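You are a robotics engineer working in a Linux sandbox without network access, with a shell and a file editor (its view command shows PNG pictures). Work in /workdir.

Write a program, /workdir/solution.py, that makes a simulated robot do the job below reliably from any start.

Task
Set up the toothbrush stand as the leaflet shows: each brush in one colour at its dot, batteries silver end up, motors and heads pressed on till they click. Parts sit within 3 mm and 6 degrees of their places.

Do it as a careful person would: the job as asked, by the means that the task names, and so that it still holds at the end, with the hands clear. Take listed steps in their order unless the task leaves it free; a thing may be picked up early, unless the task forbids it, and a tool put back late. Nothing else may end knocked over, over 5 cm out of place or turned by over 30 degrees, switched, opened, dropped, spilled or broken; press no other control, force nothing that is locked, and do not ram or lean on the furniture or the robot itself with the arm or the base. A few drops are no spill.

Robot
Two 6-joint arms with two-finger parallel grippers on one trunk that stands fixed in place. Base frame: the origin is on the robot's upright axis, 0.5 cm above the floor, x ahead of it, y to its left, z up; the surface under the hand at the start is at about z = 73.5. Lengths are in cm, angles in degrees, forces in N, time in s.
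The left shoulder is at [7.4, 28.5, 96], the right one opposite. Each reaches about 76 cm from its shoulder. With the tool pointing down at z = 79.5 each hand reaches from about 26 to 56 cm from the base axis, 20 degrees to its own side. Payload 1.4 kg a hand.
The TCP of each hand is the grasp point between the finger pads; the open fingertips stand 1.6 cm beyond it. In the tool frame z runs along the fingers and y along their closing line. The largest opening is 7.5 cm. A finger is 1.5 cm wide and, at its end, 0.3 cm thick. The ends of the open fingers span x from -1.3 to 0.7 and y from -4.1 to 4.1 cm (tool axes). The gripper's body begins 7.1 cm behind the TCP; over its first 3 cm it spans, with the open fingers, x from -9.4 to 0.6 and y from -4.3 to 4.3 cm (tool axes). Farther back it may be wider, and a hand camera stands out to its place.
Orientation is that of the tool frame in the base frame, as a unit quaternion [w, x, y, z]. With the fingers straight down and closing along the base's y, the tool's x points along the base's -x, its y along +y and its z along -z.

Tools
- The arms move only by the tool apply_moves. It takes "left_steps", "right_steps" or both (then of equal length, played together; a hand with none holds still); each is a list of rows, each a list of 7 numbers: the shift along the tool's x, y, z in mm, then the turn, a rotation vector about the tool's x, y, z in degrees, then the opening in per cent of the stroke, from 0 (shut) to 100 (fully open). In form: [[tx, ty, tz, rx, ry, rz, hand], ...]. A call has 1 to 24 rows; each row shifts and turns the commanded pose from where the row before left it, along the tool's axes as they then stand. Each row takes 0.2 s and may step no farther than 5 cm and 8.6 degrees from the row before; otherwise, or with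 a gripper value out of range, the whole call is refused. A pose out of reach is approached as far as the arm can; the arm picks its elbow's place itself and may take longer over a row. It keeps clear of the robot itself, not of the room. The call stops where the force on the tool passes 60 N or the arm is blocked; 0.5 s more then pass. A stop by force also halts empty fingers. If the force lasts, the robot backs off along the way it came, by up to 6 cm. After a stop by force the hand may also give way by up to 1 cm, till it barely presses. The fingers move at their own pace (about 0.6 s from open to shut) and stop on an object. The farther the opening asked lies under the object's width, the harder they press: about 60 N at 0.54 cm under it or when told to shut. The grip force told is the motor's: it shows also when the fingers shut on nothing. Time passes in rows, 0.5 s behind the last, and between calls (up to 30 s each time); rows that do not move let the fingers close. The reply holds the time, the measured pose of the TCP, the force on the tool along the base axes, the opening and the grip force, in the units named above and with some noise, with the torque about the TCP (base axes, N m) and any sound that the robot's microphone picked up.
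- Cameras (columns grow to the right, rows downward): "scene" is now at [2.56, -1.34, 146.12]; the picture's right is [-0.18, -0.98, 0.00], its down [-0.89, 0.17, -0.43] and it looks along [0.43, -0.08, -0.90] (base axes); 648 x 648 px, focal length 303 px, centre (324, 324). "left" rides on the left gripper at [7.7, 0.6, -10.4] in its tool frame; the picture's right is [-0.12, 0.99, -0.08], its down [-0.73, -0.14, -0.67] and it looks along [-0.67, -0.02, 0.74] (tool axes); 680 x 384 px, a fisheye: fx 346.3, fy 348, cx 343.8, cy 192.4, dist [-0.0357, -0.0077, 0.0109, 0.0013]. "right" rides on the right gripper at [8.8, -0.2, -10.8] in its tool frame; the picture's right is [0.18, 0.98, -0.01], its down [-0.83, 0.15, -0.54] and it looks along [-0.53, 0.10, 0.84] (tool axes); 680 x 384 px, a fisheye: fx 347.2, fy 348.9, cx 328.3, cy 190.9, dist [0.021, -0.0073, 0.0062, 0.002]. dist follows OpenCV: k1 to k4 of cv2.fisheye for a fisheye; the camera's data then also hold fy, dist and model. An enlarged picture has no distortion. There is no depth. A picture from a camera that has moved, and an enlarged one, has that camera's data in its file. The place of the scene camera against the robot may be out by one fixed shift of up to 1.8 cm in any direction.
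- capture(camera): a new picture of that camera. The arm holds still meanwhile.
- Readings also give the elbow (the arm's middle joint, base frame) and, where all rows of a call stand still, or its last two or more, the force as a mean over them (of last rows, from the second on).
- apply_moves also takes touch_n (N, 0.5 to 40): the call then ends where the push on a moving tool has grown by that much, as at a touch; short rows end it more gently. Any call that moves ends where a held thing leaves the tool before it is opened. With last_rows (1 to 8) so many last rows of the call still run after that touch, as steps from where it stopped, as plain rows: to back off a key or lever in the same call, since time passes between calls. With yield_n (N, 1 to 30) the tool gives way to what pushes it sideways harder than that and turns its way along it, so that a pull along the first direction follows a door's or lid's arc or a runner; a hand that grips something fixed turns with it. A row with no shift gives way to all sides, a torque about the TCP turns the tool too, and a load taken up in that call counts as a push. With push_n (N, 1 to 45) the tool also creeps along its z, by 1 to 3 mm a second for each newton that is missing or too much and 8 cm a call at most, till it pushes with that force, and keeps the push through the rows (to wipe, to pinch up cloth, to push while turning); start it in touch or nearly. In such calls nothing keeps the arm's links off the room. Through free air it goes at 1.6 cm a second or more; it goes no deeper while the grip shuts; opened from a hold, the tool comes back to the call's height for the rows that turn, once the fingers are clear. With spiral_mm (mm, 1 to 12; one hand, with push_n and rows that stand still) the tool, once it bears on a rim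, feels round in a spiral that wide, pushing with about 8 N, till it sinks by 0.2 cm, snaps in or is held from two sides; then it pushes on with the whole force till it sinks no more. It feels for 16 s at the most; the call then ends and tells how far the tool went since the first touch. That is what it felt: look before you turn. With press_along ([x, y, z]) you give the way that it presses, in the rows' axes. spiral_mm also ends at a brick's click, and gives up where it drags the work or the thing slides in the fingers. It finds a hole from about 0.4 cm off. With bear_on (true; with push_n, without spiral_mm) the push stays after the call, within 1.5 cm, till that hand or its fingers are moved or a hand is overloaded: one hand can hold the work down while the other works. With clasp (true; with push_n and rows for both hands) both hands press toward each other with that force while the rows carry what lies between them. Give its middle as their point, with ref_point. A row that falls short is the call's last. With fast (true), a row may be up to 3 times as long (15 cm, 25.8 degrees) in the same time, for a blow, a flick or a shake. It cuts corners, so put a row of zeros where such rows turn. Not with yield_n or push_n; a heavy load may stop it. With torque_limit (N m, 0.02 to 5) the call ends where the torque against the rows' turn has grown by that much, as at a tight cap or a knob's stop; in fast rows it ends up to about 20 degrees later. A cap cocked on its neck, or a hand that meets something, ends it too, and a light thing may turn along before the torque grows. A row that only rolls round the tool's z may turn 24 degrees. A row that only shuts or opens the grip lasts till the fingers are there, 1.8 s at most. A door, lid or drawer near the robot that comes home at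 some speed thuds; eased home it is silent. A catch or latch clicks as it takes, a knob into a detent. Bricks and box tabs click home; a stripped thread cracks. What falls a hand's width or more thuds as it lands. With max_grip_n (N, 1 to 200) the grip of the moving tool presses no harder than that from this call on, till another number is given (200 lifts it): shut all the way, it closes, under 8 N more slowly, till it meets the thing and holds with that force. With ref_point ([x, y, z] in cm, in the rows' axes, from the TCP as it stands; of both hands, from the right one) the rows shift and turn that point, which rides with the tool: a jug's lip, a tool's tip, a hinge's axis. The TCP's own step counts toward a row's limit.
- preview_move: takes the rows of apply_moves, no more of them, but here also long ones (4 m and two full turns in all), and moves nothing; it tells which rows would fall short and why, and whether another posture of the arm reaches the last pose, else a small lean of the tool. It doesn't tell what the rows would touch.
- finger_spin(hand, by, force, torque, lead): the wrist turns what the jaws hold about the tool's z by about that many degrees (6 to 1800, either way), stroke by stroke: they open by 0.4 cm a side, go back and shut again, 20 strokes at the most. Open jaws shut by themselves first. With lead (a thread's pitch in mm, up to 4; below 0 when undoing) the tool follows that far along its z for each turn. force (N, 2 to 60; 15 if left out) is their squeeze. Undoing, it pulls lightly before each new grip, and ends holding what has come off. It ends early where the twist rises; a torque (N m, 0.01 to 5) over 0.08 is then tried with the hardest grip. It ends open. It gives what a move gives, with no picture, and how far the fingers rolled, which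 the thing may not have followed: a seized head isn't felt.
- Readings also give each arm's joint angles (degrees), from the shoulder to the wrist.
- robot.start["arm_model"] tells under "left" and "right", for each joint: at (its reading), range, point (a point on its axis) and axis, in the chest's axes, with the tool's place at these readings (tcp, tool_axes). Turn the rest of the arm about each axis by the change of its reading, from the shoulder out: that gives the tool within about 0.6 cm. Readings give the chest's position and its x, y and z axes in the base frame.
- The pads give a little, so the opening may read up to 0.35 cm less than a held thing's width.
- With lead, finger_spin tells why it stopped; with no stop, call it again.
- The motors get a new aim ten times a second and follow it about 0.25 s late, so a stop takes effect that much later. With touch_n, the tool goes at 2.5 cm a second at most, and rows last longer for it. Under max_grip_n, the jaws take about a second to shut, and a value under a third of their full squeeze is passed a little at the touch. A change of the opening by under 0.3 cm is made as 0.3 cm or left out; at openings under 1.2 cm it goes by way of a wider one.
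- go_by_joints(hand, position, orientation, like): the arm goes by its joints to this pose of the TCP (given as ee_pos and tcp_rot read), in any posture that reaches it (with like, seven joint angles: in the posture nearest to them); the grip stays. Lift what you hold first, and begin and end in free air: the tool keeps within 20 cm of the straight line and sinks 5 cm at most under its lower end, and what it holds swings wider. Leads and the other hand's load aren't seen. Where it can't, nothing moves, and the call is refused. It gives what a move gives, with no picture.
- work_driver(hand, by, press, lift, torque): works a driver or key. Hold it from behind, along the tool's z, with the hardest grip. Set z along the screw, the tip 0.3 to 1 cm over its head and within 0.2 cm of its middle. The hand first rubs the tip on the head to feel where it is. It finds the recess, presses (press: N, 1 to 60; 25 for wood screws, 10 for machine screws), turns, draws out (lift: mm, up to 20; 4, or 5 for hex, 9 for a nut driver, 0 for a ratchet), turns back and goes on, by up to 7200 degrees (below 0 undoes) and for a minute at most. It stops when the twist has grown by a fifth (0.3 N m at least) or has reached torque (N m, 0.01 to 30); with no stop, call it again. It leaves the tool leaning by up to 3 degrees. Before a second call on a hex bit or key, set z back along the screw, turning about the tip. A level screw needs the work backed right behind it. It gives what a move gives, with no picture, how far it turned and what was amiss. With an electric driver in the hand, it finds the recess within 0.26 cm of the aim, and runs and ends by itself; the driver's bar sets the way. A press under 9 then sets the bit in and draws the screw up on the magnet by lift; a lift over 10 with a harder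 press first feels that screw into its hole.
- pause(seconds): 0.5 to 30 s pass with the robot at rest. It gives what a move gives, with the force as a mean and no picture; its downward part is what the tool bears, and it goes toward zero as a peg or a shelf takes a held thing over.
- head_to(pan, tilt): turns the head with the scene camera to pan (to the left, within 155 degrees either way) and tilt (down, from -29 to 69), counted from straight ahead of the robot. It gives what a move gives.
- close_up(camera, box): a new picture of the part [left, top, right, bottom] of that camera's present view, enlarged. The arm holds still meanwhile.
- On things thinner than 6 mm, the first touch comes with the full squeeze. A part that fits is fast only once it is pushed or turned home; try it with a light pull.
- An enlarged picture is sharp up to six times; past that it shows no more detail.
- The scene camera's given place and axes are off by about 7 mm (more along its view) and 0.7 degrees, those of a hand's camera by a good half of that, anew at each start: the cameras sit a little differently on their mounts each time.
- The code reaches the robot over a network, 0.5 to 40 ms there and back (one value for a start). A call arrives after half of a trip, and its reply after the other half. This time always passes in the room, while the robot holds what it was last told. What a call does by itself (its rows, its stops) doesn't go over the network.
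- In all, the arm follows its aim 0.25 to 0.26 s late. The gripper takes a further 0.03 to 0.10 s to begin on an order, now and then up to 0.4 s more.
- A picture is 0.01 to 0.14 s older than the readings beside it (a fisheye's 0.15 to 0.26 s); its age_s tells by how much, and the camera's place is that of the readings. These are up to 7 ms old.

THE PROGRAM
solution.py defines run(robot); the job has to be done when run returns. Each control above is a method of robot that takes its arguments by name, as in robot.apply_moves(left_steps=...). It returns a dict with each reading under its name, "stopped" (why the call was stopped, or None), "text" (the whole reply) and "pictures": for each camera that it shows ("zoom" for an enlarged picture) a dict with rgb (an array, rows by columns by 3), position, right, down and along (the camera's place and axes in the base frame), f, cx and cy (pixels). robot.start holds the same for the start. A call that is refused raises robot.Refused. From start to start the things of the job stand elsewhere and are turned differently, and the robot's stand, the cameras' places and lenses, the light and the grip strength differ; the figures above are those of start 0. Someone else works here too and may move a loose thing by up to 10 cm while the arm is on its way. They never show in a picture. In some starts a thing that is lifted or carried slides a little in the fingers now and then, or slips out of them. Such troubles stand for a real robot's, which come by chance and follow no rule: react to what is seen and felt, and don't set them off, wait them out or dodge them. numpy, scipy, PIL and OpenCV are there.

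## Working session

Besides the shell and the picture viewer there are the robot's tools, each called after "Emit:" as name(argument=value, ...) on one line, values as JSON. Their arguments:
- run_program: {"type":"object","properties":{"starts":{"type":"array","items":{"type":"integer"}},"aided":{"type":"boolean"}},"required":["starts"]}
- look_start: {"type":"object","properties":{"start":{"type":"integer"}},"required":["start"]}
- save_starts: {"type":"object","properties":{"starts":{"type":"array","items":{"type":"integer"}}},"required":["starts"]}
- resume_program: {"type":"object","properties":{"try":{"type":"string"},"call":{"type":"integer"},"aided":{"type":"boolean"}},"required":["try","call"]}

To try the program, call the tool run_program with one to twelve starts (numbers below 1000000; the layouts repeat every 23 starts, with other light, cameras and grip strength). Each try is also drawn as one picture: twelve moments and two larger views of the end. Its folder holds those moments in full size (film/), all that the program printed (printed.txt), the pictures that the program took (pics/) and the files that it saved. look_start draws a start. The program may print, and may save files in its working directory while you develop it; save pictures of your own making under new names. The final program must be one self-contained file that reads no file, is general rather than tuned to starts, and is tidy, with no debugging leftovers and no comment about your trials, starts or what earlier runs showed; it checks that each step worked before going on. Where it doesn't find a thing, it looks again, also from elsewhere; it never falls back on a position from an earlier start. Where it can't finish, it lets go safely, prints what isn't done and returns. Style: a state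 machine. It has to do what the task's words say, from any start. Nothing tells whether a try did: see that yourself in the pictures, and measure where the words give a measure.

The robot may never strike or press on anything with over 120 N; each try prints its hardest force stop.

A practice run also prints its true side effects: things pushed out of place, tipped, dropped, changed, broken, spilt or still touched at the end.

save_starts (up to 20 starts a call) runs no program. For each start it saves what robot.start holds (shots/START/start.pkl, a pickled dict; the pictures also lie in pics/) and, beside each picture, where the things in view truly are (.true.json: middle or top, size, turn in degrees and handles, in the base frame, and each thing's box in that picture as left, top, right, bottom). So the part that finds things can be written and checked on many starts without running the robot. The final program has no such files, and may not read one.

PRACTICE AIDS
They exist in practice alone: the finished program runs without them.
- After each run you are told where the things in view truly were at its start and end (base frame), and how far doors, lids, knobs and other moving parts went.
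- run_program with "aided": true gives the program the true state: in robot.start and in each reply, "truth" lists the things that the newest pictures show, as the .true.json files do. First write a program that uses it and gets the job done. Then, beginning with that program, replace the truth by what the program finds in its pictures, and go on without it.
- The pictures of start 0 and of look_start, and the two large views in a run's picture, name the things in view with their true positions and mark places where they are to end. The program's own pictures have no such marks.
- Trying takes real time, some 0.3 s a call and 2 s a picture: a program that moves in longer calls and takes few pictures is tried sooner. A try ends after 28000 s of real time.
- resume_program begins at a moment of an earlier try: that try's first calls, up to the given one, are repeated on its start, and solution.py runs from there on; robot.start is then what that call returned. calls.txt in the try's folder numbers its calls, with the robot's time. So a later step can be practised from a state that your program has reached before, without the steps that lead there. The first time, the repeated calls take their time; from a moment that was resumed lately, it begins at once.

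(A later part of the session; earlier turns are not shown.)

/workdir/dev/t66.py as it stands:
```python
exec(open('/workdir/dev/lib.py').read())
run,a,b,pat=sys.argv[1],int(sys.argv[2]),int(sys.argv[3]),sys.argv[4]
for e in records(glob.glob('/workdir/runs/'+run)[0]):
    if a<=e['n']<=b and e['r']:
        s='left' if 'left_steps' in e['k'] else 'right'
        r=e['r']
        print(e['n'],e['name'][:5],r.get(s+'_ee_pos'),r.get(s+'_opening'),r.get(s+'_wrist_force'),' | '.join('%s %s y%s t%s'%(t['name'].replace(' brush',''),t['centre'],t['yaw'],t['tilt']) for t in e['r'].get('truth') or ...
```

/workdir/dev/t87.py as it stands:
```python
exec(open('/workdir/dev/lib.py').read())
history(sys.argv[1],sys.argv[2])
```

Emit:
run_program(starts=[1067,1068,1069,1070,1071,1072,1073,1144], aided=true)

```text
start 1067: the program ran to its end; ended at 1574 s after 1005 calls; force stops 0; side effects: none; picture: runs/053_start1067/film.png
truly, at the start (base frame, cm): toothbrush stand middle [31.2, 4.9, 75.6], turned -102.0 degrees; blue brush handle middle [52.3, 25.6, 77.0], turned 165.0 degrees; battery middle [50.2, -56.0, 76.0], turned 96.0 degrees; red brush handle middle [46.4, 21.5, 77.0], turned 29.0 degrees; battery middle [46.7, -21.2, 76.0], turned 17.0 degrees; green brush handle middle [46.4, 33.7, 77.0], turned 163.0 degrees; battery middle [60.9, -33.9, 76.0], turned 58.0 degrees; yellow rinsing beaker middle [20.5, -27.2, 77.7], turned 106.0 degrees; teal toothpaste tube middle [27.8, -16.9, 79.1], turned 159.0 degrees; blue brush motor middle [42.5, -0.6, 74.9], turned 28.0 degrees; blue brush head middle [39.2, -38.7, 77.4], turned -115.0 degrees; red brush motor middle [42.0, 14.4, 74.9], turned 82.0 degrees; red brush head middle [38.1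, -43.0, 77.4], turned -122.0 degrees; green brush motor middle [48.2, 8.5, 74.9], turned 179.0 degrees; green brush head middle [35.6, -45.8, 77.4], turned -115.0 degrees; spares holder middle [35.0, -41.1, 74.7], turned -132.0 degrees
truly, at the end (base frame, cm): toothbrush stand middle [31.2, 4.9, 75.6], turned -102.0 degrees; blue brush handle middle [32.2, 9.0, 78.5], turned 125.0 degrees; battery middle [31.1, 3.8, 80.7], turned 170.0 degrees; red brush handle middle [31.1, 3.7, 78.5], turned 27.0 degrees; battery middle [30.0, -1.5, 80.7], turned 55.0 degrees; green brush handle middle [30.0, -1.5, 78.5], turned 147.0 degrees; yellow rinsing beaker middle [33.5, 15.2, 79.2], turned 137.0 degrees; teal toothpaste tube middle [29.1, -6.4, 80.6], turned -102.0 degrees; blue brush motor middle [32.2, 9.0, 84.3], turned -30.0 degrees; blue brush head middle [32.1, 9.0, 89.2], turned -102.0 degrees; red brush motor middle [31.1, 3.7, 84.3], turned 37.0 degrees; red brush head middle [31.0, 3.8, 89.2], turned -102.0 degrees; green brush motor middle [30.0, -1.5, 84.3], turned 102.0 degrees; green brush head middle [29.9, -1.5, 89.2], turned -102.0 degrees; spares holder middle [35.0, -41.1, 74.7], turned -132.0 degrees
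grasp: the beaker isn't where it was
The stand is set up.

start 1068: the program ran to its end; ended at 1530 s after 956 calls; force stops 0; side effects: none; picture: runs/053_start1068/film.png
truly, at the start (base frame, cm): toothbrush stand middle [39.2, 10.1, 75.1], turned -85.0 degrees; blue brush handle middle [26.8, 37.9, 76.5], turned 23.0 degrees; battery middle [45.5, -30.7, 75.5], turned 51.0 degrees; red brush handle middle [54.4, 42.9, 76.5], turned -155.0 degrees; battery middle [42.9, -35.4, 75.5], turned 43.0 degrees; green brush handle middle [52.3, 3.8, 76.5], turned -76.0 degrees; battery middle [62.8, -25.2, 75.5], turned -41.0 degrees; yellow rinsing beaker middle [25.4, -3.3, 77.2], turned 4.0 degrees; teal toothpaste tube middle [33.9, -18.7, 78.6], turned -173.0 degrees; blue brush motor middle [37.5, 30.5, 74.4], turned -88.0 degrees; blue brush head middle [53.3, -16.3, 76.9], turned -109.0 degrees; red brush motor middle [51.3, 14.8, 74.4], turned 73.0 degrees; red brush head middle [51.9, -20.3, 76.9], turned -109.0 degrees; green brush motor middle [45.8, 44.2, 76.5], turned -102.0 degrees; green brush head middle [54.7, -12.2, 76.9], turned -109.0 degrees; spares holder middle [50.8, -15.4, 74.2], turned -109.0 degrees
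truly, at the end (base frame, cm): toothbrush stand middle [39.2, 10.1, 75.1], turned -85.0 degrees; blue brush handle middle [39.0, 14.4, 78.0], turned -74.0 degrees; battery middle [40.1, 3.6, 80.2], turned 99.0 degrees; red brush handle middle [39.6, 9.0, 78.0], turned -168.0 degrees; battery middle [39.0, 14.4, 80.2], turned 64.0 degrees; green brush handle middle [40.0, 3.6, 78.0], turned -88.0 degrees; yellow rinsing beaker middle [38.4, 20.7, 78.7], turned 116.0 degrees; teal toothpaste tube middle [40.4, -1.4, 80.1], turned -86.0 degrees; blue brush motor middle [39.0, 14.4, 83.9], turned 157.0 degrees; blue brush head middle [38.9, 14.4, 88.8], turned -84.0 degrees; red brush motor middle [39.6, 9.0, 83.9], turned 142.0 degrees; red brush head middle [39.4, 9.0, 88.8], turned -86.0 degrees; green brush motor middle [40.0, 3.6, 83.9], turned -107.0 degrees; green brush head middle [39.9, 3.6, 88.8], turned -86.0 degrees; spares holder middle [50.5, -15.3, 74.2], turned -110.0 degrees
The stand is set up.

start 1069: the program ran to its end; ended at 1695 s after 1182 calls; force stops 0; side effects: none; picture: runs/053_start1069/film.png
truly, at the start (base frame, cm): toothbrush stand middle [41.1, -8.2, 76.7], turned -20.0 degrees; blue brush handle middle [54.6, 25.6, 78.1], turned 24.0 degrees; battery middle [35.4, -36.0, 77.1], turned 90.0 degrees; red brush handle middle [41.0, 23.4, 78.1], turned 21.0 degrees; battery middle [31.5, -52.8, 77.1], turned 115.0 degrees; green brush handle middle [48.1, 14.6, 78.1], turned 60.0 degrees; battery middle [26.0, -60.7, 77.1], turned 21.0 degrees; yellow rinsing beaker middle [30.9, -39.6, 78.8], turned -105.0 degrees; teal toothpaste tube middle [41.8, -29.3, 80.2], turned -10.0 degrees; blue brush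 motor middle [65.8, 5.2, 76.0], turned -55.0 degrees; blue brush head middle [41.8, -53.6, 78.5], turned -109.0 degrees; red brush motor middle [66.2, 12.5, 76.0], turned -47.0 degrees; red brush head middle [47.4, -51.5, 78.5], turned -104.0 degrees; green brush motor middle [46.1, 8.9, 76.0], turned 117.0 degrees; green brush head middle [45.3, -46.4, 78.5], turned -130.0 degrees; spares holder middle [43.6, -49.8, 75.8], turned -117.0 degrees
truly, at the end (base frame, cm): toothbrush stand middle [41.3, -8.4, 76.7], turned -20.0 degrees; blue brush handle middle [37.4, -6.7, 79.6], turned -25.0 degrees; battery middle [37.4, -6.7, 81.8], turned 131.0 degrees; red brush handle middle [42.4, -8.5, 79.6], turned 19.0 degrees; green brush handle middle [47.4, -10.3, 79.6], turned 70.0 degrees; battery middle [47.4, -10.3, 81.8], turned 24.0 degrees; yellow rinsing beaker middle [31.5, -4.6, 80.3], turned 31.0 degrees; teal toothpaste tube middle [52.2, -12.1, 81.7], turned -20.0 degrees; blue brush motor middle [37.4, -6.7, 85.4], turned 122.0 degrees; blue brush head middle [37.4, -6.9, 90.3], turned -18.0 degrees; red brush motor middle [42.4, -8.5, 85.4], turned 139.0 degrees; red brush head middle [42.3, -8.7, 90.3], turned -19.0 degrees; green brush motor middle [47.4, -10.3, 85.4], turned -16.0 degrees; green brush head middle [47.4, -10.5, 90.3], turned -20.0 degrees; spares holder middle [43.6, -49.8, 75.8], turned -117.0 degrees; toothbrush leaflet middle [69.5, -28.3, 88.1], turned -95.0 degrees
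check: the tube isn't home yet
The stand is set up.

start 1070: the program ran to its end; ended at 1781 s after 1104 calls; force stops 0; side effects: none; picture: runs/053_start1070/film.png
truly, at the start (base frame, cm): toothbrush stand middle [35.5, 21.0, 75.1], turned -67.0 degrees; blue brush handle middle [68.9, 45.2, 76.6], turned 147.0 degrees; battery middle [37.6, -11.0, 75.5], turned -124.0 degrees; red brush handle middle [23.0, 40.4, 76.6], turned 55.0 degrees; battery middle [51.1, 23.6, 75.5], turned -15.0 degrees; green brush handle middle [32.8, -25.6, 76.6], turned -138.0 degrees; battery middle [51.9, 4.7, 75.5], turned 112.0 degrees; yellow rinsing beaker middle [30.4, 48.5, 77.3], turned -9.0 degrees; teal toothpaste tube middle [56.1, 43.5, 78.7], turned 2.0 degrees; blue brush motor middle [53.6, 10.9, 76.6], turned -47.0 degrees; blue brush head middle [55.1, -2.8, 77.0], turned -79.0 degrees; red brush motor middle [22.6, 53.5, 74.4], turned -125.0 degrees; red brush head middle [58.1, -11.1, 77.0], turned -49.0 degrees; green brush motor middle [43.0, 44.9, 74.4], turned -30.0 degrees; green brush head middle [55.3, -6.2, 77.0], turned -72.0 degrees; spares holder middle [54.8, -9.2, 74.1], turned -68.0 degrees
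truly, at the end (base frame, cm): toothbrush stand middle [35.7, 20.7, 75.1], turned -67.0 degrees; blue brush handle middle [34.2, 24.9, 78.1], turned 124.0 degrees; battery middle [36.2, 19.7, 80.4], turned -127.0 degrees; red brush handle middle [36.3, 19.8, 78.1], turned 68.0 degrees; battery middle [34.2, 24.9, 80.4], turned -11.0 degrees; green brush handle middle [38.5, 14.7, 78.1], turned -127.0 degrees; battery middle [38.4, 14.7, 80.4], turned 98.0 degrees; yellow rinsing beaker middle [31.6, 31.0, 78.8], turned 23.0 degrees; teal toothpaste tube middle [40.5, 9.8, 80.3], turned -67.0 degrees; blue brush motor middle [34.2, 24.9, 84.2], turned -23.0 degrees; blue brush head middle [34.1, 24.8, 89.3], turned -67.0 degrees; red brush motor middle [36.3, 19.8, 84.2], turned 37.0 degrees; red brush head middle [36.1, 19.7, 89.3], turned -66.0 degrees; green brush motor middle [38.5, 14.7, 84.2], turned -94.0 degrees; green brush head middle [38.3, 14.6, 89.3], turned -67.0 degrees; spares holder middle [54.8, -9.2, 74.1], turned -68.0 degrees
truly, parts that move: bathroom door lever turns from 0 (shut) to 40 (open) degrees: -0 at the start, -0 to -0 on the way, -0 at the end
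carry: stopped in row 6 (right hand): the held thing left the tool; the commanded pose is now the measured one
The stand is set up.

start 1071: the program ran to its end; ended at 1442 s after 910 calls; force stops 0; side effects: none; picture: runs/053_start1071/film.png
truly, at the start (base frame, cm): toothbrush stand middle [45.5, 4.6, 75.2], turned -80.0 degrees; blue brush handle middle [46.5, -20.7, 76.6], turned -162.0 degrees; battery middle [40.1, -14.1, 75.6], turned -99.0 degrees; red brush handle middle [31.5, -4.4, 76.6], turned 42.0 degrees; battery middle [39.6, -26.2, 75.6], turned 175.0 degrees; green brush handle middle [46.9, 46.4, 76.6], turned 112.0 degrees; battery middle [49.2, -37.2, 75.6], turned 32.0 degrees; yellow rinsing beaker middle [34.0, 38.9, 77.3], turned -95.0 degrees; teal toothpaste tube middle [69.4, 35.3, 78.8], turned -68.0 degrees; blue brush motor middle [57.1, 18.7, 74.4], turned 82.0 degrees; blue brush head middle [63.1, -20.6, 77.0], turned -91.0 degrees; red brush motor middle [53.7, 31.1, 74.4], turned -12.0 degrees; red brush head middle [61.4, -29.6, 77.0], turned -81.0 degrees; green brush motor middle [60.8, 42.5, 74.4], turned -109.0 degrees; green brush head middle [60.3, -22.2, 77.0], turned -83.0 degrees; spares holder middle [58.9, -23.1, 74.2], turned -101.0 degrees
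truly, at the end (base frame, cm): toothbrush stand middle [45.5, 4.6, 75.2], turned -80.0 degrees; blue brush handle middle [45.0, 9.0, 78.2], turned -129.0 degrees; battery middle [45.0, 9.0, 80.5], turned -84.0 degrees; red brush handle middle [45.9, 3.5, 78.2], turned 36.0 degrees; battery middle [45.9, 3.5, 80.5], turned 171.0 degrees; green brush handle middle [46.9, -2.1, 78.2], turned 60.0 degrees; battery middle [47.0, -2.1, 80.5], turned 77.0 degrees; yellow rinsing beaker middle [43.8, 15.6, 78.9], turned -56.0 degrees; teal toothpaste tube middle [47.8, -7.4, 80.4], turned -79.0 degrees; blue brush motor middle [45.0, 9.0, 84.3], turned 55.0 degrees; blue brush head middle [44.9, 9.0, 89.4], turned -79.0 degrees; red brush motor middle [45.9, 3.5, 84.3], turned 143.0 degrees; red brush head middle [45.8, 3.5, 89.4], turned -80.0 degrees; green brush motor middle [46.9, -2.1, 84.3], turned -173.0 degrees; green brush head middle [46.8, -2.1, 89.4], turned -81.0 degrees; spares holder middle [58.9, -23.1, 74.2], turned -101.0 degrees
The stand is set up.

start 1072: the program ran to its end; ended at 1698 s after 1096 calls; force stops 0; side effects: none; picture: runs/053_start1072/film.png
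truly, at the start (base frame, cm): toothbrush stand middle [40.8, 16.8, 76.7], turned -95.0 degrees; blue brush handle middle [39.8, 44.3, 78.1], turned 174.0 degrees; battery middle [51.2, -5.5, 77.1], turned 152.0 degrees; red brush handle middle [58.3, 19.3, 78.1], turned 138.0 degrees; battery middle [46.7, -20.2, 77.1], turned -102.0 degrees; green brush handle middle [30.9, 41.6, 78.1], turned -161.0 degrees; battery middle [45.3, -0.3, 77.1], turned -80.0 degrees; yellow rinsing beaker middle [40.3, -8.4, 78.8], turned -76.0 degrees; teal toothpaste tube middle [51.7, 18.0, 80.2], turned 168.0 degrees; blue brush motor middle [52.4, 34.7, 78.1], turned -78.0 degrees; blue brush head middle [61.1, -10.5, 78.5], turned -110.0 degrees; red brush motor middle [57.4, 48.7, 75.9], turned -118.0 degrees; red brush head middle [60.7, -15.8, 78.5], turned -66.0 degrees; green brush motor middle [34.4, 36.3, 75.9], turned 15.0 degrees; green brush head middle [61.9, -4.4, 78.5], turned -87.0 degrees
truly, at the end (base frame, cm): toothbrush stand middle [40.7, 16.8, 76.7], turned -95.0 degrees; blue brush handle middle [41.3, 21.0, 79.7], turned 141.0 degrees; red brush handle middle [40.8, 15.6, 79.7], turned 123.0 degrees; green brush handle middle [40.3, 10.2, 79.7], turned -168.0 degrees; yellow rinsing beaker middle [41.9, 27.5, 80.3], turned 28.0 degrees; teal toothpaste tube middle [40.0, 5.0, 81.8], turned 85.0 degrees; blue brush motor middle [41.3, 21.0, 85.6], turned -71.0 degrees; blue brush head middle [41.2, 21.1, 90.7], turned -96.0 degrees; red brush motor middle [40.8, 15.6, 85.6], turned 86.0 degrees; red brush head middle [40.7, 15.6, 90.7], turned -95.0 degrees; green brush motor middle [40.3, 10.2, 85.6], turned 144.0 degrees; green brush head middle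 [40.2, 10.2, 90.6], turned -97.0 degrees; bathroom door lever middle [27.2, -66.2, 102.7], turned to -0.0 degrees (shut 0.0, open 40.0); spares holder middle [60.1, -9.6, 75.7], turned -92.0 degrees
truly, parts that move: bathroom door lever turns from 0 (shut) to 40 (open) degrees: -0 at the start, -0 to -0 on the way, -0 at the end
grasp: the tube isn't where it was
check: the tube isn't home yet
The stand is set up.

start 1073: the program ran to its end; ended at 1594 s after 1085 calls; force stops 0; side effects: none; picture: runs/053_start1073/film.png
truly, at the start (base frame, cm): toothbrush stand middle [44.7, 0.4, 75.0], turned -100.0 degrees; blue brush handle middle [34.4, -21.9, 76.4], turned 83.0 degrees; battery middle [31.1, -6.7, 75.4], turned 17.0 degrees; red brush handle middle [52.8, 42.2, 76.4], turned 73.0 degrees; battery middle [62.6, -32.2, 75.4], turned -143.0 degrees; green brush handle middle [62.8, 36.4, 76.4], turned -117.0 degrees; battery middle [32.6, -32.3, 75.4], turned -58.0 degrees; yellow rinsing beaker middle [55.5, -0.3, 77.0], turned -27.0 degrees; teal toothpaste tube middle [37.0, -37.7, 78.4], turned -41.0 degrees; blue brush motor middle [58.1, 21.8, 74.3], turned -162.0 degrees; blue brush head middle [57.2, -33.9, 76.7], turned -90.0 degrees; red brush motor middle [46.9, 21.3, 74.3], turned -148.0 degrees; red brush head middle [56.1, -26.4, 76.7], turned -97.0 degrees; green brush motor middle [60.1, 29.1, 74.3], turned -1.0 degrees; green brush head middle [55.7, -29.6, 76.7], turned -74.0 degrees; spares holder middle [53.4, -28.3, 74.0], turned -81.0 degrees
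truly, at the end (base frame, cm): toothbrush stand middle [44.6, 0.4, 75.0], turned -100.0 degrees; blue brush handle middle [45.7, 4.4, 77.8], turned 104.0 degrees; red brush handle middle [44.6, -0.8, 77.8], turned 13.0 degrees; green brush handle middle [43.7, -5.9, 77.8], turned -157.0 degrees; yellow rinsing beaker middle [46.7, 10.6, 78.5], turned 1.0 degrees; teal toothpaste tube middle [42.8, -10.8, 79.9], turned 78.0 degrees; blue brush motor middle [45.7, 4.4, 83.6], turned 91.0 degrees; blue brush head middle [45.5, 4.4, 88.4], turned -101.0 degrees; red brush motor middle [44.6, -0.8, 83.6], turned 51.0 degrees; red brush head middle [44.5, -0.7, 88.4], turned -101.0 degrees; green brush motor middle [43.7, -5.9, 83.6], turned 95.0 degrees; green brush head middle [43.6, -5.9, 88.4], turned -100.0 degrees; spares holder middle [53.4, -28.3, 74.0], turned -81.0 degrees
grasp: the beaker isn't where it was
The stand is set up.

start 1144: the program ran to its end; ended at 1546 s after 1063 calls; force stops 0; side effects: none; picture: runs/053_start1144/film.png
truly, at the start (base frame, cm): toothbrush stand middle [46.9, -22.0, 75.7], turned -100.0 degrees; blue brush handle middle [32.1, -53.7, 77.1], turned -62.0 degrees; battery middle [35.6, -17.0, 76.1], turned -83.0 degrees; red brush handle middle [34.9, -4.4, 77.1], turned -152.0 degrees; battery middle [36.8, -25.2, 76.1], turned -95.0 degrees; green brush handle middle [56.6, 9.0, 77.1], turned 166.0 degrees; battery middle [55.2, -65.6, 76.1], turned 102.0 degrees; yellow rinsing beaker middle [34.9, -44.3, 77.8], turned -47.0 degrees; teal toothpaste tube middle [56.8, -15.0, 79.2], turned -38.0 degrees; blue brush motor middle [65.8, 0.4, 75.0], turned -81.0 degrees; blue brush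 head middle [51.6, -46.9, 77.5], turned -85.0 degrees; red brush motor middle [59.3, 0.4, 75.0], turned -73.0 degrees; red brush head middle [52.4, -43.5, 77.5], turned -88.0 degrees; green brush motor middle [65.1, 11.9, 75.0], turned 180.0 degrees; green brush head middle [54.1, -50.8, 77.5], turned -104.0 degrees; spares holder middle [50.8, -47.9, 74.8], turned -89.0 degrees
truly, at the end (base frame, cm): toothbrush stand middle [46.8, -22.2, 75.7], turned -99.0 degrees; blue brush handle middle [47.8, -18.0, 78.6], turned -2.0 degrees; battery middle [46.0, -28.6, 80.8], turned -109.0 degrees; red brush handle middle [46.9, -23.3, 78.6], turned -161.0 degrees; battery middle [47.0, -23.3, 80.8], turned -83.0 degrees; green brush handle middle [46.0, -28.6, 78.6], turned 115.0 degrees; yellow rinsing beaker middle [48.8, -11.7, 79.3], turned 34.0 degrees; teal toothpaste tube middle [45.1, -33.6, 80.7], turned 80.0 degrees; blue brush motor middle [47.8, -18.0, 84.5], turned 56.0 degrees; blue brush head middle [47.7, -18.0, 89.4], turned -100.0 degrees; red brush motor middle [46.9, -23.3, 84.5], turned -177.0 degrees; red brush head middle [46.8, -23.3, 89.4], turned -100.0 degrees; green brush motor middle [46.0, -28.6, 84.5], turned 16.0 degrees; green brush head middle [45.9, -28.6, 89.4], turned -100.0 degrees; spares holder middle [50.8, -47.9, 74.8], turned -89.0 degrees
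The stand is set up.
```

```bash
cd /workdir; for s in 1067 1073; do grep -n -B12 -A3 "TROUBLE" runs/053_start$s/log.txt | cut -c1-200; python3 dev/t87.py 053_start$s beaker | head -12; done
```

```text
954-[891] stand right 615 755 [ 0.02 -0.02 -0.09 -0.04  0.09  0.07] 
955-[892] stand left 1479 1924 [ 0.13  0.   -0.06  0.05  0.25 -0.08] 
956-[892] check tube [0.81 0.77] [ 0.04 -0.01 -0.01 -0.2   0.18  0.2 ] False
957-[892] == CHOOSE tube t=1383 real=1763 MB=224/277
958-[892] leg beaker right cost 7.00 g -10.00 0.30 skew 0.00 None [46.   -0.   73.98]
959-[892] == APPROACH beaker t=1383 real=1765 MB=224/277
960-[892] tight route 3.20 2 [0.75 0.99] [10, 17]
961-[898] loose beaker 0.98 0.79 [-0.05  0.05  0.13  0.05  0.   -0.08]
962-[898] == GRASP beaker t=1401 real=1776 MB=224/277
963-[907] poise 7 [3, 4] [-0.21  0.14] 0.70 fold 130.16
964-[908] dipped [-0.44  0.31  0.14] 0.81 [3.11 0.01 0.6 ]
965-[909] loose beaker 0.05 0.04 [-0.07  1.72 -0.17 -0.03 -0.   -0.01]
966:[909] TROUBLE the beaker isn't where it was
967-[909] == RECOVER beaker t=1414 real=1788 MB=245/277
968-[912] == CHOOSE beaker t=1419 real=1791 MB=245/277
969-[912] == SEARCH beaker t=1419 real=1791 MB=245/277
0 yellow rinsing beaker [20.5, -27.2, 77.7] 106.0 0 [73.6, 81.7]
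899 yellow rinsing beaker [26.5, -23.8, 77.7] 104.0 0 [73.6, 81.7]
900 yellow rinsing beaker [26.9, -23.7, 77.7] 104.0 0 [73.6, 81.7]
908 yellow rinsing beaker [29.3, -23.9, 77.7] 92.0 0 [73.6, 81.7]
934 yellow rinsing beaker [29.7, -23.9, 80.9] 92.0 1 [76.8, 84.9]
935 yellow rinsing beaker [36.8, 12.7, 86.4] 134.0 1 [82.3, 90.5]
936 yellow rinsing beaker [33.6, 15.5, 83.9] 137.0 1 [79.9, 88.0]
947 yellow rinsing beaker [33.6, 15.1, 80.2] 137.0 2 [76.0, 84.3]
948 yellow rinsing beaker [33.8, 15.4, 81.4] 137.0 1 [77.3, 85.5]
953 yellow rinsing beaker [33.6, 15.5, 81.3] 137.0 1 [77.2, 85.4]
954 yellow rinsing beaker [33.7, 15.3, 81.3] 137.0 1 [77.2, 85.4]
955 yellow rinsing beaker [33.5, 15.3, 81.3] 137.0 1 [77.2, 85.3]
1070-[977] stand right 507 583 [ 0.02  0.05 -0.02 -0.05  0.04  0.02] 
1071-[978] stand left 956 1238 [ 0.26  0.23 -0.05 -0.24  0.07 -0.78] 
1072-[978] check tube [0.81 0.77] [-0.01 -0.03 -0.   -0.88  0.02 -0.89] False
1073-[978] == CHOOSE tube t=1434 real=1849 MB=237/276
1074-[978] leg beaker left cost 2.19 g 30.00 0.30 skew 0.00 3 [46.97 10.9  74.51]
1075-[978] == APPROACH beaker t=1434 real=1850 MB=237/276
1076-[984] loose beaker 0.97 0.90 [-0.02  0.38  0.12 -0.65 -0.39 -3.26]
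1077-[984] == GRASP beaker t=1447 real=1857 MB=237/276
1078-[986] poise 1 [3, 4] [-0.06 -0.06] 0.32 fold 44.18
1079-[987] dipped [-0.07 -0.11  0.1 ] 1.14 [ 0.1   0.27 -0.23]
1080-[988] moved before picture 0.05
1081-[988] loose beaker 0.82 0.12 [-0.19 -4.21 -0.13  0.04 -0.08  2.75]
1082:[988] TROUBLE the beaker isn't where it was
1083-[988] == RECOVER beaker t=1452 real=1862 MB=239/276
1084-[991] == CHOOSE beaker t=1457 real=1864 MB=239/276
1085-[991] == SEARCH beaker t=1457 real=1864 MB=239/276
0 yellow rinsing beaker [55.5, -0.3, 77.0] -27.0 0 [73.0, 81.0]
983 yellow rinsing beaker [55.5, -1.2, 77.0] -27.0 0 [73.0, 81.0]
984 yellow rinsing beaker [55.5, -1.4, 77.0] -27.0 0 [73.0, 81.0]
985 yellow rinsing beaker [55.8, -6.3, 77.0] -29.0 0 [73.0, 81.0]
1024 yellow rinsing beaker [56.0, -6.2, 77.0] -29.0 0 [73.0, 81.0]
1025 yellow rinsing beaker [55.7, -6.1, 78.9] -29.0 1 [74.8, 82.9]
1026 yellow rinsing beaker [45.9, 10.3, 84.5] 2.0 4 [80.3, 88.7]
1027 yellow rinsing beaker [46.5, 10.2, 81.9] 2.0 2 [77.8, 86.0]
1035 yellow rinsing beaker [46.7, 10.4, 80.2] 2.0 0 [76.2, 84.2]
1036 yellow rinsing beaker [47.1, 10.5, 80.3] 2.0 1 [76.3, 84.3]
1038 yellow rinsing beaker [47.0, 10.7, 80.1] 3.0 1 [76.1, 84.2]
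1042 yellow rinsing beaker [47.0, 10.4, 80.3] 2.0 1 [76.3, 84.3]
```

```bash
cd /workdir && for s in 1072 1069; do grep -n -B12 -A3 "TROUBLE" runs/053_start$s/log.txt | cut -c1-200; python3 dev/t87.py 053_start$s tube | head -40; done
```

```text
945-[855] check green head [0.92] [-0.04  0.02 -0.05  0.32  0.12 -1.89] True
946-[855] == CHOOSE green head t=1300 real=1685 MB=222/274
947-[855] leg tube left cost 8.53 g 30.00 0.30 skew 0.00 None [32.   40.   74.79]
948-[855] == APPROACH tube t=1300 real=1688 MB=222/274
949-[855] tight route 3.20 2 [3.45 0.97] [17, 11]
950-[864] loose tube 0.79 0.98 [  0.29  -0.07   0.06   0.06  -0.48 -11.46]
951-[866] == GRASP tube t=1325 real=1703 MB=222/274
952-[875] poise 7 [3, 4] [-0.26  0.01] 3.27 fold 79.45
953-[876] dipped [-0.23 -0.02  2.45] 4.29 [ 1.49 -1.49  3.01]
954-[877] dipped [-1.35  0.29  1.45] 5.61 [ 1.83 -1.91  4.68]
955-[878] dipped [-3.45  0.95  0.15] 5.48 [ 2.03 -1.6   6.48]
956-[879] loose tube 0.02 0.10 [ 5.7  -3.44  0.15 -0.51  0.02 58.98]
957:[879] TROUBLE the tube isn't where it was
958-[879] == RECOVER tube t=1342 real=1736 MB=222/274
959-[882] == CHOOSE tube t=1348 real=1744 MB=222/274
960-[882] == SEARCH tube t=1348 real=1744 MB=222/274
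--
1008-[944] dipped [-0.07  0.05  0.15] 1.37 [ 2.    0.03 -0.49]
1009-[945] stand right 825 974 [-0.08  0.05  0.17 -0.22  0.3  -0.39] 
1010-[946] stand left 733 915 [-0.03  0.   -0.   -0.03  0.03  0.1 ] 
1011-[946] held tube [0.8  0.53 0.78] [-0.03  0.02  0.14 -1.05 -0.51 -0.16]
1012-[946] seen at [-0.03 -0.01 -0.48] True
1013-[947] sunk [0.33 0.19 0.  ] tilt [-0.64 -0.73] [-0.69 -5.45  2.34]
1014-[947] == RELEASE tube t=1453 real=1850 MB=222/274
1015-[950] == CHECK tube t=1458 real=1857 MB=222/274
1016-[954] stand right 836 972 [ 0.27 -0.05  0.22 -0.51  0.39 -0.36] 
1017-[955] stand right 936 1195 [ 0.01 -0.03  0.    0.06 -0.    0.08] 
1018-[956] stand left 707 962 [ 0.06  0.   -0.01  0.02 -0.1  -0.15] 
1019-[956] check tube [0.86 0.82] [-0.06 -0.02 -0.04  0.62  0.64 -3.97] False
1020:[956] TROUBLE the tube isn't home yet
1021-[956] == RECOVER tube t=1468 real=1867 MB=222/274
1022-[959] == CHOOSE tube t=1474 real=1870 MB=222/274
1023-[959] leg beaker left cost 1.71 g 15.00 0.30 skew 0.00 3 [41.5  27.15 76.33]
0 teal toothpaste tube [51.7, 18.0, 80.2] 168.0 0 [74.6, 85.8]
917 teal toothpaste tube [51.4, 17.7, 81.7] 168.0 1 [76.1, 87.4]
918 teal toothpaste tube [39.8, 4.4, 106.4] 86.0 4 [100.6, 112.2]
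919 teal toothpaste tube [40.2, 4.9, 85.8] 85.0 1 [80.2, 91.5]
927 teal toothpaste tube [40.2, 4.9, 83.7] 84.0 0 [78.1, 89.3]
928 teal toothpaste tube [39.9, 4.5, 83.3] 84.0 2 [77.6, 89.0]
929 teal toothpaste tube [39.8, 4.7, 83.1] 85.0 2 [77.4, 88.8]
930 teal toothpaste tube [39.9, 5.0, 83.3] 85.0 2 [77.6, 88.9]
934 teal toothpaste tube [39.9, 5.1, 83.7] 85.0 1 [78.1, 89.3]
935 teal toothpaste tube [40.1, 5.1, 83.9] 85.0 1 [78.2, 89.5]
944 teal toothpaste tube [40.0, 4.8, 82.6] 84.0 2 [76.9, 88.3]
947 teal toothpaste tube [40.0, 4.9, 81.8] 81.0 1 [76.2, 87.4]
1015 teal toothpaste tube [40.1, 4.9, 82.0] 85.0 1 [76.3, 87.6]
1018 teal toothpaste tube [40.0, 5.0, 81.8] 85.0 0 [76.2, 87.4]
1246-[1058] stand right 764 844 [ 0.06  0.03  0.2  -0.04 -0.19 -0.04] 
1247-[1059] moved before picture 0.04
1248-[1059] stand left 1036 1123 [-0.04 -0.04  0.02  0.09 -0.    0.16] 
1249-[1059] held tube [0.76 0.59 0.73] [ 0.07  0.01  0.06  0.21 -0.16  0.13]
1250-[1059] seen at [-0.24  0.06 -0.59] True
1251-[1060] sunk [0.11 0.07 0.08] tilt [-0.02 -0.66] [-6.44  0.16  2.76]
1252-[1060] == RELEASE tube t=1502 real=1981 MB=234/264
1253-[1063] == CHECK tube t=1507 real=1988 MB=234/264
1254-[1067] stand right 363 432 [ 0.47  0.28 -0.32  0.43  1.35  0.12] 
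1255-[1068] stand right 545 662 [-0.11 -0.05 -0.01  0.05 -0.09 -0.16] 
1256-[1069] stand left 953 1105 [ 0.02  0.06  0.05  0.06 -0.02 -0.13] 
1257-[1069] check tube [0.83 0.79] [-0.    0.04  0.    0.1   0.48  4.44] False
1258:[1069] TROUBLE the tube isn't home yet
1259-[1069] == RECOVER tube t=1516 real=1997 MB=234/264
1260-[1072] == CHOOSE tube t=1522 real=1999 MB=234/264
1261-[1072] leg tube right cost 7.60 g 70.00 0.30 skew 0.00 4 [ 51.49 -11.77  76.29]
0 teal toothpaste tube [41.8, -29.3, 80.2] -10.0 0 [74.8, 85.6]
1021 teal toothpaste tube [41.9, -29.4, 83.2] -9.0 1 [77.8, 88.7]
1022 teal toothpaste tube [52.2, -12.3, 87.3] -20.0 1 [81.9, 92.8]
1023 teal toothpaste tube [52.1, -12.3, 86.0] -20.0 1 [80.6, 91.5]
1031 teal toothpaste tube [52.4, -12.0, 83.5] -19.0 2 [78.0, 89.0]
1032 teal toothpaste tube [52.2, -11.8, 83.6] -18.0 2 [78.1, 89.1]
1035 teal toothpaste tube [52.1, -12.0, 83.3] -19.0 1 [77.9, 88.8]
1039 teal toothpaste tube [52.4, -12.2, 83.3] -19.0 2 [77.8, 88.8]
1045 teal toothpaste tube [52.3, -12.0, 83.4] -19.0 2 [78.0, 88.9]
1052 teal toothpaste tube [52.4, -12.2, 83.3] -19.0 2 [77.8, 88.8]
1057 teal toothpaste tube [52.0, -12.0, 82.3] -19.0 1 [76.9, 87.8]
1060 teal toothpaste tube [52.3, -12.0, 81.7] -14.0 0 [76.3, 87.1]
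1095 teal toothpaste tube [52.4, -12.2, 81.7] -20.0 1 [76.3, 87.2]
1098 teal toothpaste tube [52.2, -12.1, 81.7] -20.0 0 [76.3, 87.1]
```

```bash
cd /workdir; sed -n 946,985p runs/053_start1072/log.txt | cut -c1-200; python3 dev/t66.py 053_start1072 862 882 'tube|head|stand' 2>&1 | cut -c1-420 | head -40
```

```text
[855] == CHOOSE green head t=1300 real=1685 MB=222/274
[855] leg tube left cost 8.53 g 30.00 0.30 skew 0.00 None [32.   40.   74.79]
[855] == APPROACH tube t=1300 real=1688 MB=222/274
[855] tight route 3.20 2 [3.45 0.97] [17, 11]
[864] loose tube 0.79 0.98 [  0.29  -0.07   0.06   0.06  -0.48 -11.46]
[866] == GRASP tube t=1325 real=1703 MB=222/274
[875] poise 7 [3, 4] [-0.26  0.01] 3.27 fold 79.45
[876] dipped [-0.23 -0.02  2.45] 4.29 [ 1.49 -1.49  3.01]
[877] dipped [-1.35  0.29  1.45] 5.61 [ 1.83 -1.91  4.68]
[878] dipped [-3.45  0.95  0.15] 5.48 [ 2.03 -1.6   6.48]
[879] loose tube 0.02 0.10 [ 5.7  -3.44  0.15 -0.51  0.02 58.98]
[879] TROUBLE the tube isn't where it was
[879] == RECOVER tube t=1342 real=1736 MB=222/274
[882] == CHOOSE tube t=1348 real=1744 MB=222/274
[882] == SEARCH tube t=1348 real=1744 MB=222/274
[886] creep 7.50 [-0.16 -0.15  0.16 -0.11 -0.1   0.1 ] [ 0.5   1.56 -1.24  0.69  1.12 -1.05]
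[892] census tube 0.85 [51.08 17.37 80.37] True True
[892] == CHOOSE tube t=1369 real=1756 MB=222/274
[892] leg tube right cost 9.16 g 70.00 1.10 skew 0.00 4 [39.12  4.58 76.33]
[892] == APPROACH tube t=1369 real=1759 MB=222/274
[894] tight route 3.20 2 [0.49 3.45] [14, 17]
[900] loose tube 0.90 0.94 [ 0.93 -0.    0.07 -0.06 -0.32  2.03]
[902] == GRASP tube t=1395 real=1774 MB=222/274
[904] poise 1 [3, 4] [-0.05  0.04] 1.00 fold 62.11
[905] dipped [-0.06  0.08  0.02] 1.52 [ 1.09 -0.07 -0.09]
[906] loose tube 0.85 0.96 [-0.67 -0.09 -0.01  0.11 -0.33 -1.21]
[906] grasp miss [ 0.14  0.59 -0.3 ] gap 7.50
[909] poise 3 [3, 4] [-0.02  0.05] -0.67 fold 62.02
[910] dipped [-0.1  -0.09 -0.61] -1.58 [-0.21  0.02  0.11]
[911] dipped [-0.14 -0.04 -0.57] -2.10 [-0.04 -0.   -0.  ]
[912] dipped [0.01 0.03 0.1 ] -1.97 [-0.65 -0.    0.1 ]
[913] loose tube 0.85 0.96 [ 0.06  0.    0.21 -0.11 -0.02  8.05]
[913] grasp miss [-0.1  -0.06 -0.05] gap 7.50
[914] poise 1 [3, 4] [0.   0.05] -0.24 fold 62.04
[916] closed 3.53 4.03 17.80
[917] == CARRY tube t=1412 real=1787 MB=222/274
[921] stand right 761 961 [ 0.37 -0.12 -0.01 -0.39  0.12  0.27] 
[924] stand left 744 894 [ 0.22 -0.01 -0.24 -0.34  0.68 -0.09] 
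[924] watch 2 1.00 0.87 32.00
[925] stand right 632 686 [ 0.2  -0.08 -0.05  0.03 -0.25  0.6 ] 
862 apply [49.17, 18.54, 89.47] 5.04 [-0.2, 1.0, 2.4] toothbrush stand [40.7, 16.8, 76.7] y-95.0 t0 | teal toothpaste tube [51.7, 18.0, 80.2] y168.0 t0 | blue head [41.2, 21.1, 90.7] y-95.0 t0 | red head [40.7, 15.6, 90.7] y-95.0 t0 | green head [40.2, 10.2, 90.6] y-97.0 t0
863 go_by [28.1, -30.66, 98.04] 4.44 [3.2, -0.2, 2.7] toothbrush stand [40.7, 16.8, 76.7] y-95.0 t0 | teal toothpaste tube [51.7, 18.0, 80.2] y168.0 t0 | blue head [41.2, 21.1, 90.7] y-95.0 t0 | red head [40.7, 15.6, 90.7] y-95.0 t0 | green head [40.2, 10.2, 90.6] y-97.0 t0
864 close None None None toothbrush stand [40.7, 16.8, 76.7] y-95.0 t0 | teal toothpaste tube [51.7, 18.0, 80.2] y168.0 t0 | blue head [41.2, 21.1, 90.7] y-95.0 t0 | red head [40.7, 15.6, 90.7] y-95.0 t0 | green head [40.2, 10.2, 90.6] y-97.0 t0
865 apply [51.42, 18.08, 90.11] 5.04 [0.7, -0.1, 2.6] toothbrush stand [40.7, 16.8, 76.7] y-95.0 t0 | teal toothpaste tube [51.7, 18.0, 80.2] y168.0 t0 | blue head [41.2, 21.1, 90.7] y-95.0 t0 | red head [40.7, 15.6, 90.7] y-95.0 t0 | green head [40.2, 10.2, 90.6] y-97.0 t0
866 go_by [28.1, -30.66, 98.04] 4.44 [3.3, 0.5, 1.9] toothbrush stand [40.7, 16.8, 76.7] y-95.0 t0 | teal toothpaste tube [51.7, 18.0, 80.2] y168.0 t0 | blue head [41.2, 21.1, 90.7] y-95.0 t0 | red head [40.7, 15.6, 90.7] y-95.0 t0 | green head [40.2, 10.2, 90.6] y-97.0 t0
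867 apply [51.53, 18.02, 85.86] 5.04 [2.4, -2.3, 16.9] toothbrush stand [40.7, 16.8, 76.7] y-95.0 t0 | teal toothpaste tube [51.7, 18.0, 80.2] y168.0 t0 | blue head [41.3, 21.1, 90.6] y-95.0 t1 | red head [40.7, 15.6, 90.7] y-95.0 t0 | green head [40.2, 10.2, 90.6] y-97.0 t0
868 apply [51.64, 17.99, 86.06] 5.04 [-2.8, 0.3, 4.1] toothbrush stand [40.7, 16.8, 76.7] y-95.0 t0 | teal toothpaste tube [51.7, 18.0, 80.2] y168.0 t0 | blue head [41.4, 21.1, 90.6] y-95.0 t0 | red head [40.7, 15.6, 90.7] y-95.0 t0 | green head [40.2, 10.2, 90.6] y-97.0 t0
869 apply [51.68, 17.98, 86.1] 5.04 [-3.0, 0.7, 3.4] toothbrush stand [40.7, 16.8, 76.7] y-95.0 t0 | teal toothpaste tube [51.7, 18.0, 80.2] y168.0 t0 | blue head [41.4, 21.1, 90.7] y-95.0 t0 | red head [40.7, 15.6, 90.7] y-95.0 t0 | green head [40.2, 10.2, 90.6] y-97.0 t0
870 apply [51.73, 17.91, 86.12] 5.04 [-1.0, -0.3, 2.1] toothbrush stand [40.7, 16.8, 76.7] y-95.0 t0 | teal toothpaste tube [51.7, 18.0, 80.2] y168.0 t0 | blue head [41.4, 21.1, 90.6] y-95.0 t0 | red head [40.7, 15.6, 90.7] y-95.0 t0 | green head [40.2, 10.2, 90.6] y-97.0 t0
871 apply [51.79, 17.95, 86.16] 5.04 [-2.3, 1.3, 3.6] toothbrush stand [40.7, 16.8, 76.7] y-95.0 t0 | teal toothpaste tube [51.7, 18.0, 80.2] y168.0 t0 | blue head [41.4, 21.1, 90.6] y-95.0 t0 | red head [40.7, 15.6, 90.7] y-95.0 t0 | green head [40.2, 10.2, 90.6] y-97.0 t0
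872 apply [51.84, 17.96, 86.18] 5.04 [-1.8, 0.1, 3.6] toothbrush stand [40.7, 16.8, 76.7] y-95.0 t0 | teal toothpaste tube [51.7, 18.0, 80.2] y168.0 t0 | blue head [41.5, 21.1, 90.6] y-95.0 t0 | red head [40.7, 15.6, 90.7] y-95.0 t0 | green head [40.2, 10.2, 90.6] y-97.0 t0
873 apply [51.88, 17.9, 86.22] 5.04 [-0.2, 0.1, 3.6] toothbrush stand [40.7, 16.8, 76.7] y-95.0 t0 | teal toothpaste tube [51.7, 18.0, 80.2] y168.0 t0 | blue head [41.5, 21.1, 90.7] y-95.0 t0 | red head [40.7, 15.6, 90.7] y-95.0 t0 | green head [40.2, 10.2, 90.6] y-97.0 t0
874 apply [51.89, 17.87, 86.23] 5.04 [-0.5, -0.1, 3.3] toothbrush stand [40.7, 16.8, 76.7] y-95.0 t0 | teal toothpaste tube [51.7, 18.0, 80.2] y168.0 t0 | blue head [41.5, 21.1, 90.7] y-95.0 t0 | red head [40.7, 15.6, 90.7] y-95.0 t0 | green head [40.2, 10.2, 90.6] y-97.0 t0
875 apply [52.04, 17.83, 86.32] 5.04 [-2.0, 0.9, 2.8] toothbrush stand [40.7, 16.8, 76.7] y-95.0 t0 | teal toothpaste tube [51.7, 18.0, 80.2] y168.0 t0 | blue head [41.6, 21.1, 90.7] y-95.0 t1 | red head [40.7, 15.6, 90.7] y-95.0 t0 | green head [40.2, 10.2, 90.6] y-97.0 t0
876 apply [51.42, 17.99, 85.56] 5.04 [-6.7, 0.2, 13.9] toothbrush stand [40.7, 16.8, 76.7] y-95.0 t0 | teal toothpaste tube [51.7, 18.0, 80.2] y168.0 t0 | blue head [41.4, 21.1, 90.6] y-96.0 t0 | red head [40.7, 15.6, 90.7] y-95.0 t0 | green head [40.2, 10.2, 90.6] y-97.0 t0
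877 apply [50.28, 18.3, 84.63] 5.04 [-3.5, 0.8, 19.3] toothbrush stand [40.7, 16.8, 76.7] y-95.0 t0 | teal toothpaste tube [51.7, 18.0, 80.2] y168.0 t0 | blue head [41.0, 21.2, 90.6] y-97.0 t2 | red head [40.7, 15.6, 90.7] y-95.0 t0 | green head [40.2, 10.2, 90.6] y-97.0 t0
878 apply [48.16, 18.95, 83.46] 5.04 [-3.2, 1.1, 19.4] toothbrush stand [40.7, 16.8, 76.7] y-95.0 t0 | teal toothpaste tube [51.7, 18.0, 80.2] y168.0 t0 | blue head [40.2, 21.4, 90.6] y-100.0 t7 | red head [40.7, 15.6, 90.7] y-95.0 t0 | green head [40.2, 10.2, 90.6] y-97.0 t0
879 close None None None toothbrush stand [40.7, 16.8, 76.7] y-95.0 t0 | teal toothpaste tube [51.7, 18.0, 80.2] y168.0 t0 | blue head [40.2, 21.4, 90.6] y-100.0 t7 | red head [40.7, 15.6, 90.7] y-95.0 t0 | green head [40.2, 10.2, 90.6] y-97.0 t0
880 apply [48.15, 18.95, 83.46] 5.04 [-3.7, 0.3, 18.2] toothbrush stand [40.7, 16.8, 76.7] y-95.0 t0 | teal toothpaste tube [51.7, 18.0, 80.2] y168.0 t0 | blue head [40.2, 21.4, 90.6] y-100.0 t7 | red head [40.7, 15.6, 90.7] y-95.0 t0 | green head [40.2, 10.2, 90.6] y-97.0 t0
881 apply [48.14, 18.96, 87.91] 5.04 [-0.9, 0.3, -2.4] toothbrush stand [40.7, 16.8, 76.7] y-95.0 t0 | teal toothpaste tube [51.7, 18.0, 80.2] y168.0 t0 | blue head [41.1, 21.1, 90.7] y-100.0 t1 | red head [40.7, 15.6, 90.7] y-95.0 t0 | green head [40.2, 10.2, 90.6] y-97.0 t0
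882 go_by [28.11, -30.66, 98.05] 4.44 [3.1, -0.1, 2.3] toothbrush stand [40.7, 16.8, 76.7] y-95.0 t0 | teal toothpaste tube [51.7, 18.0, 80.2] y168.0 t0 | blue head [41.1, 21.1, 90.7] y-100.0 t1 | red head [40.7, 15.6, 90.7] y-95.0 t0 | green head [40.2, 10.2, 90.6] y-97.0 t0
```

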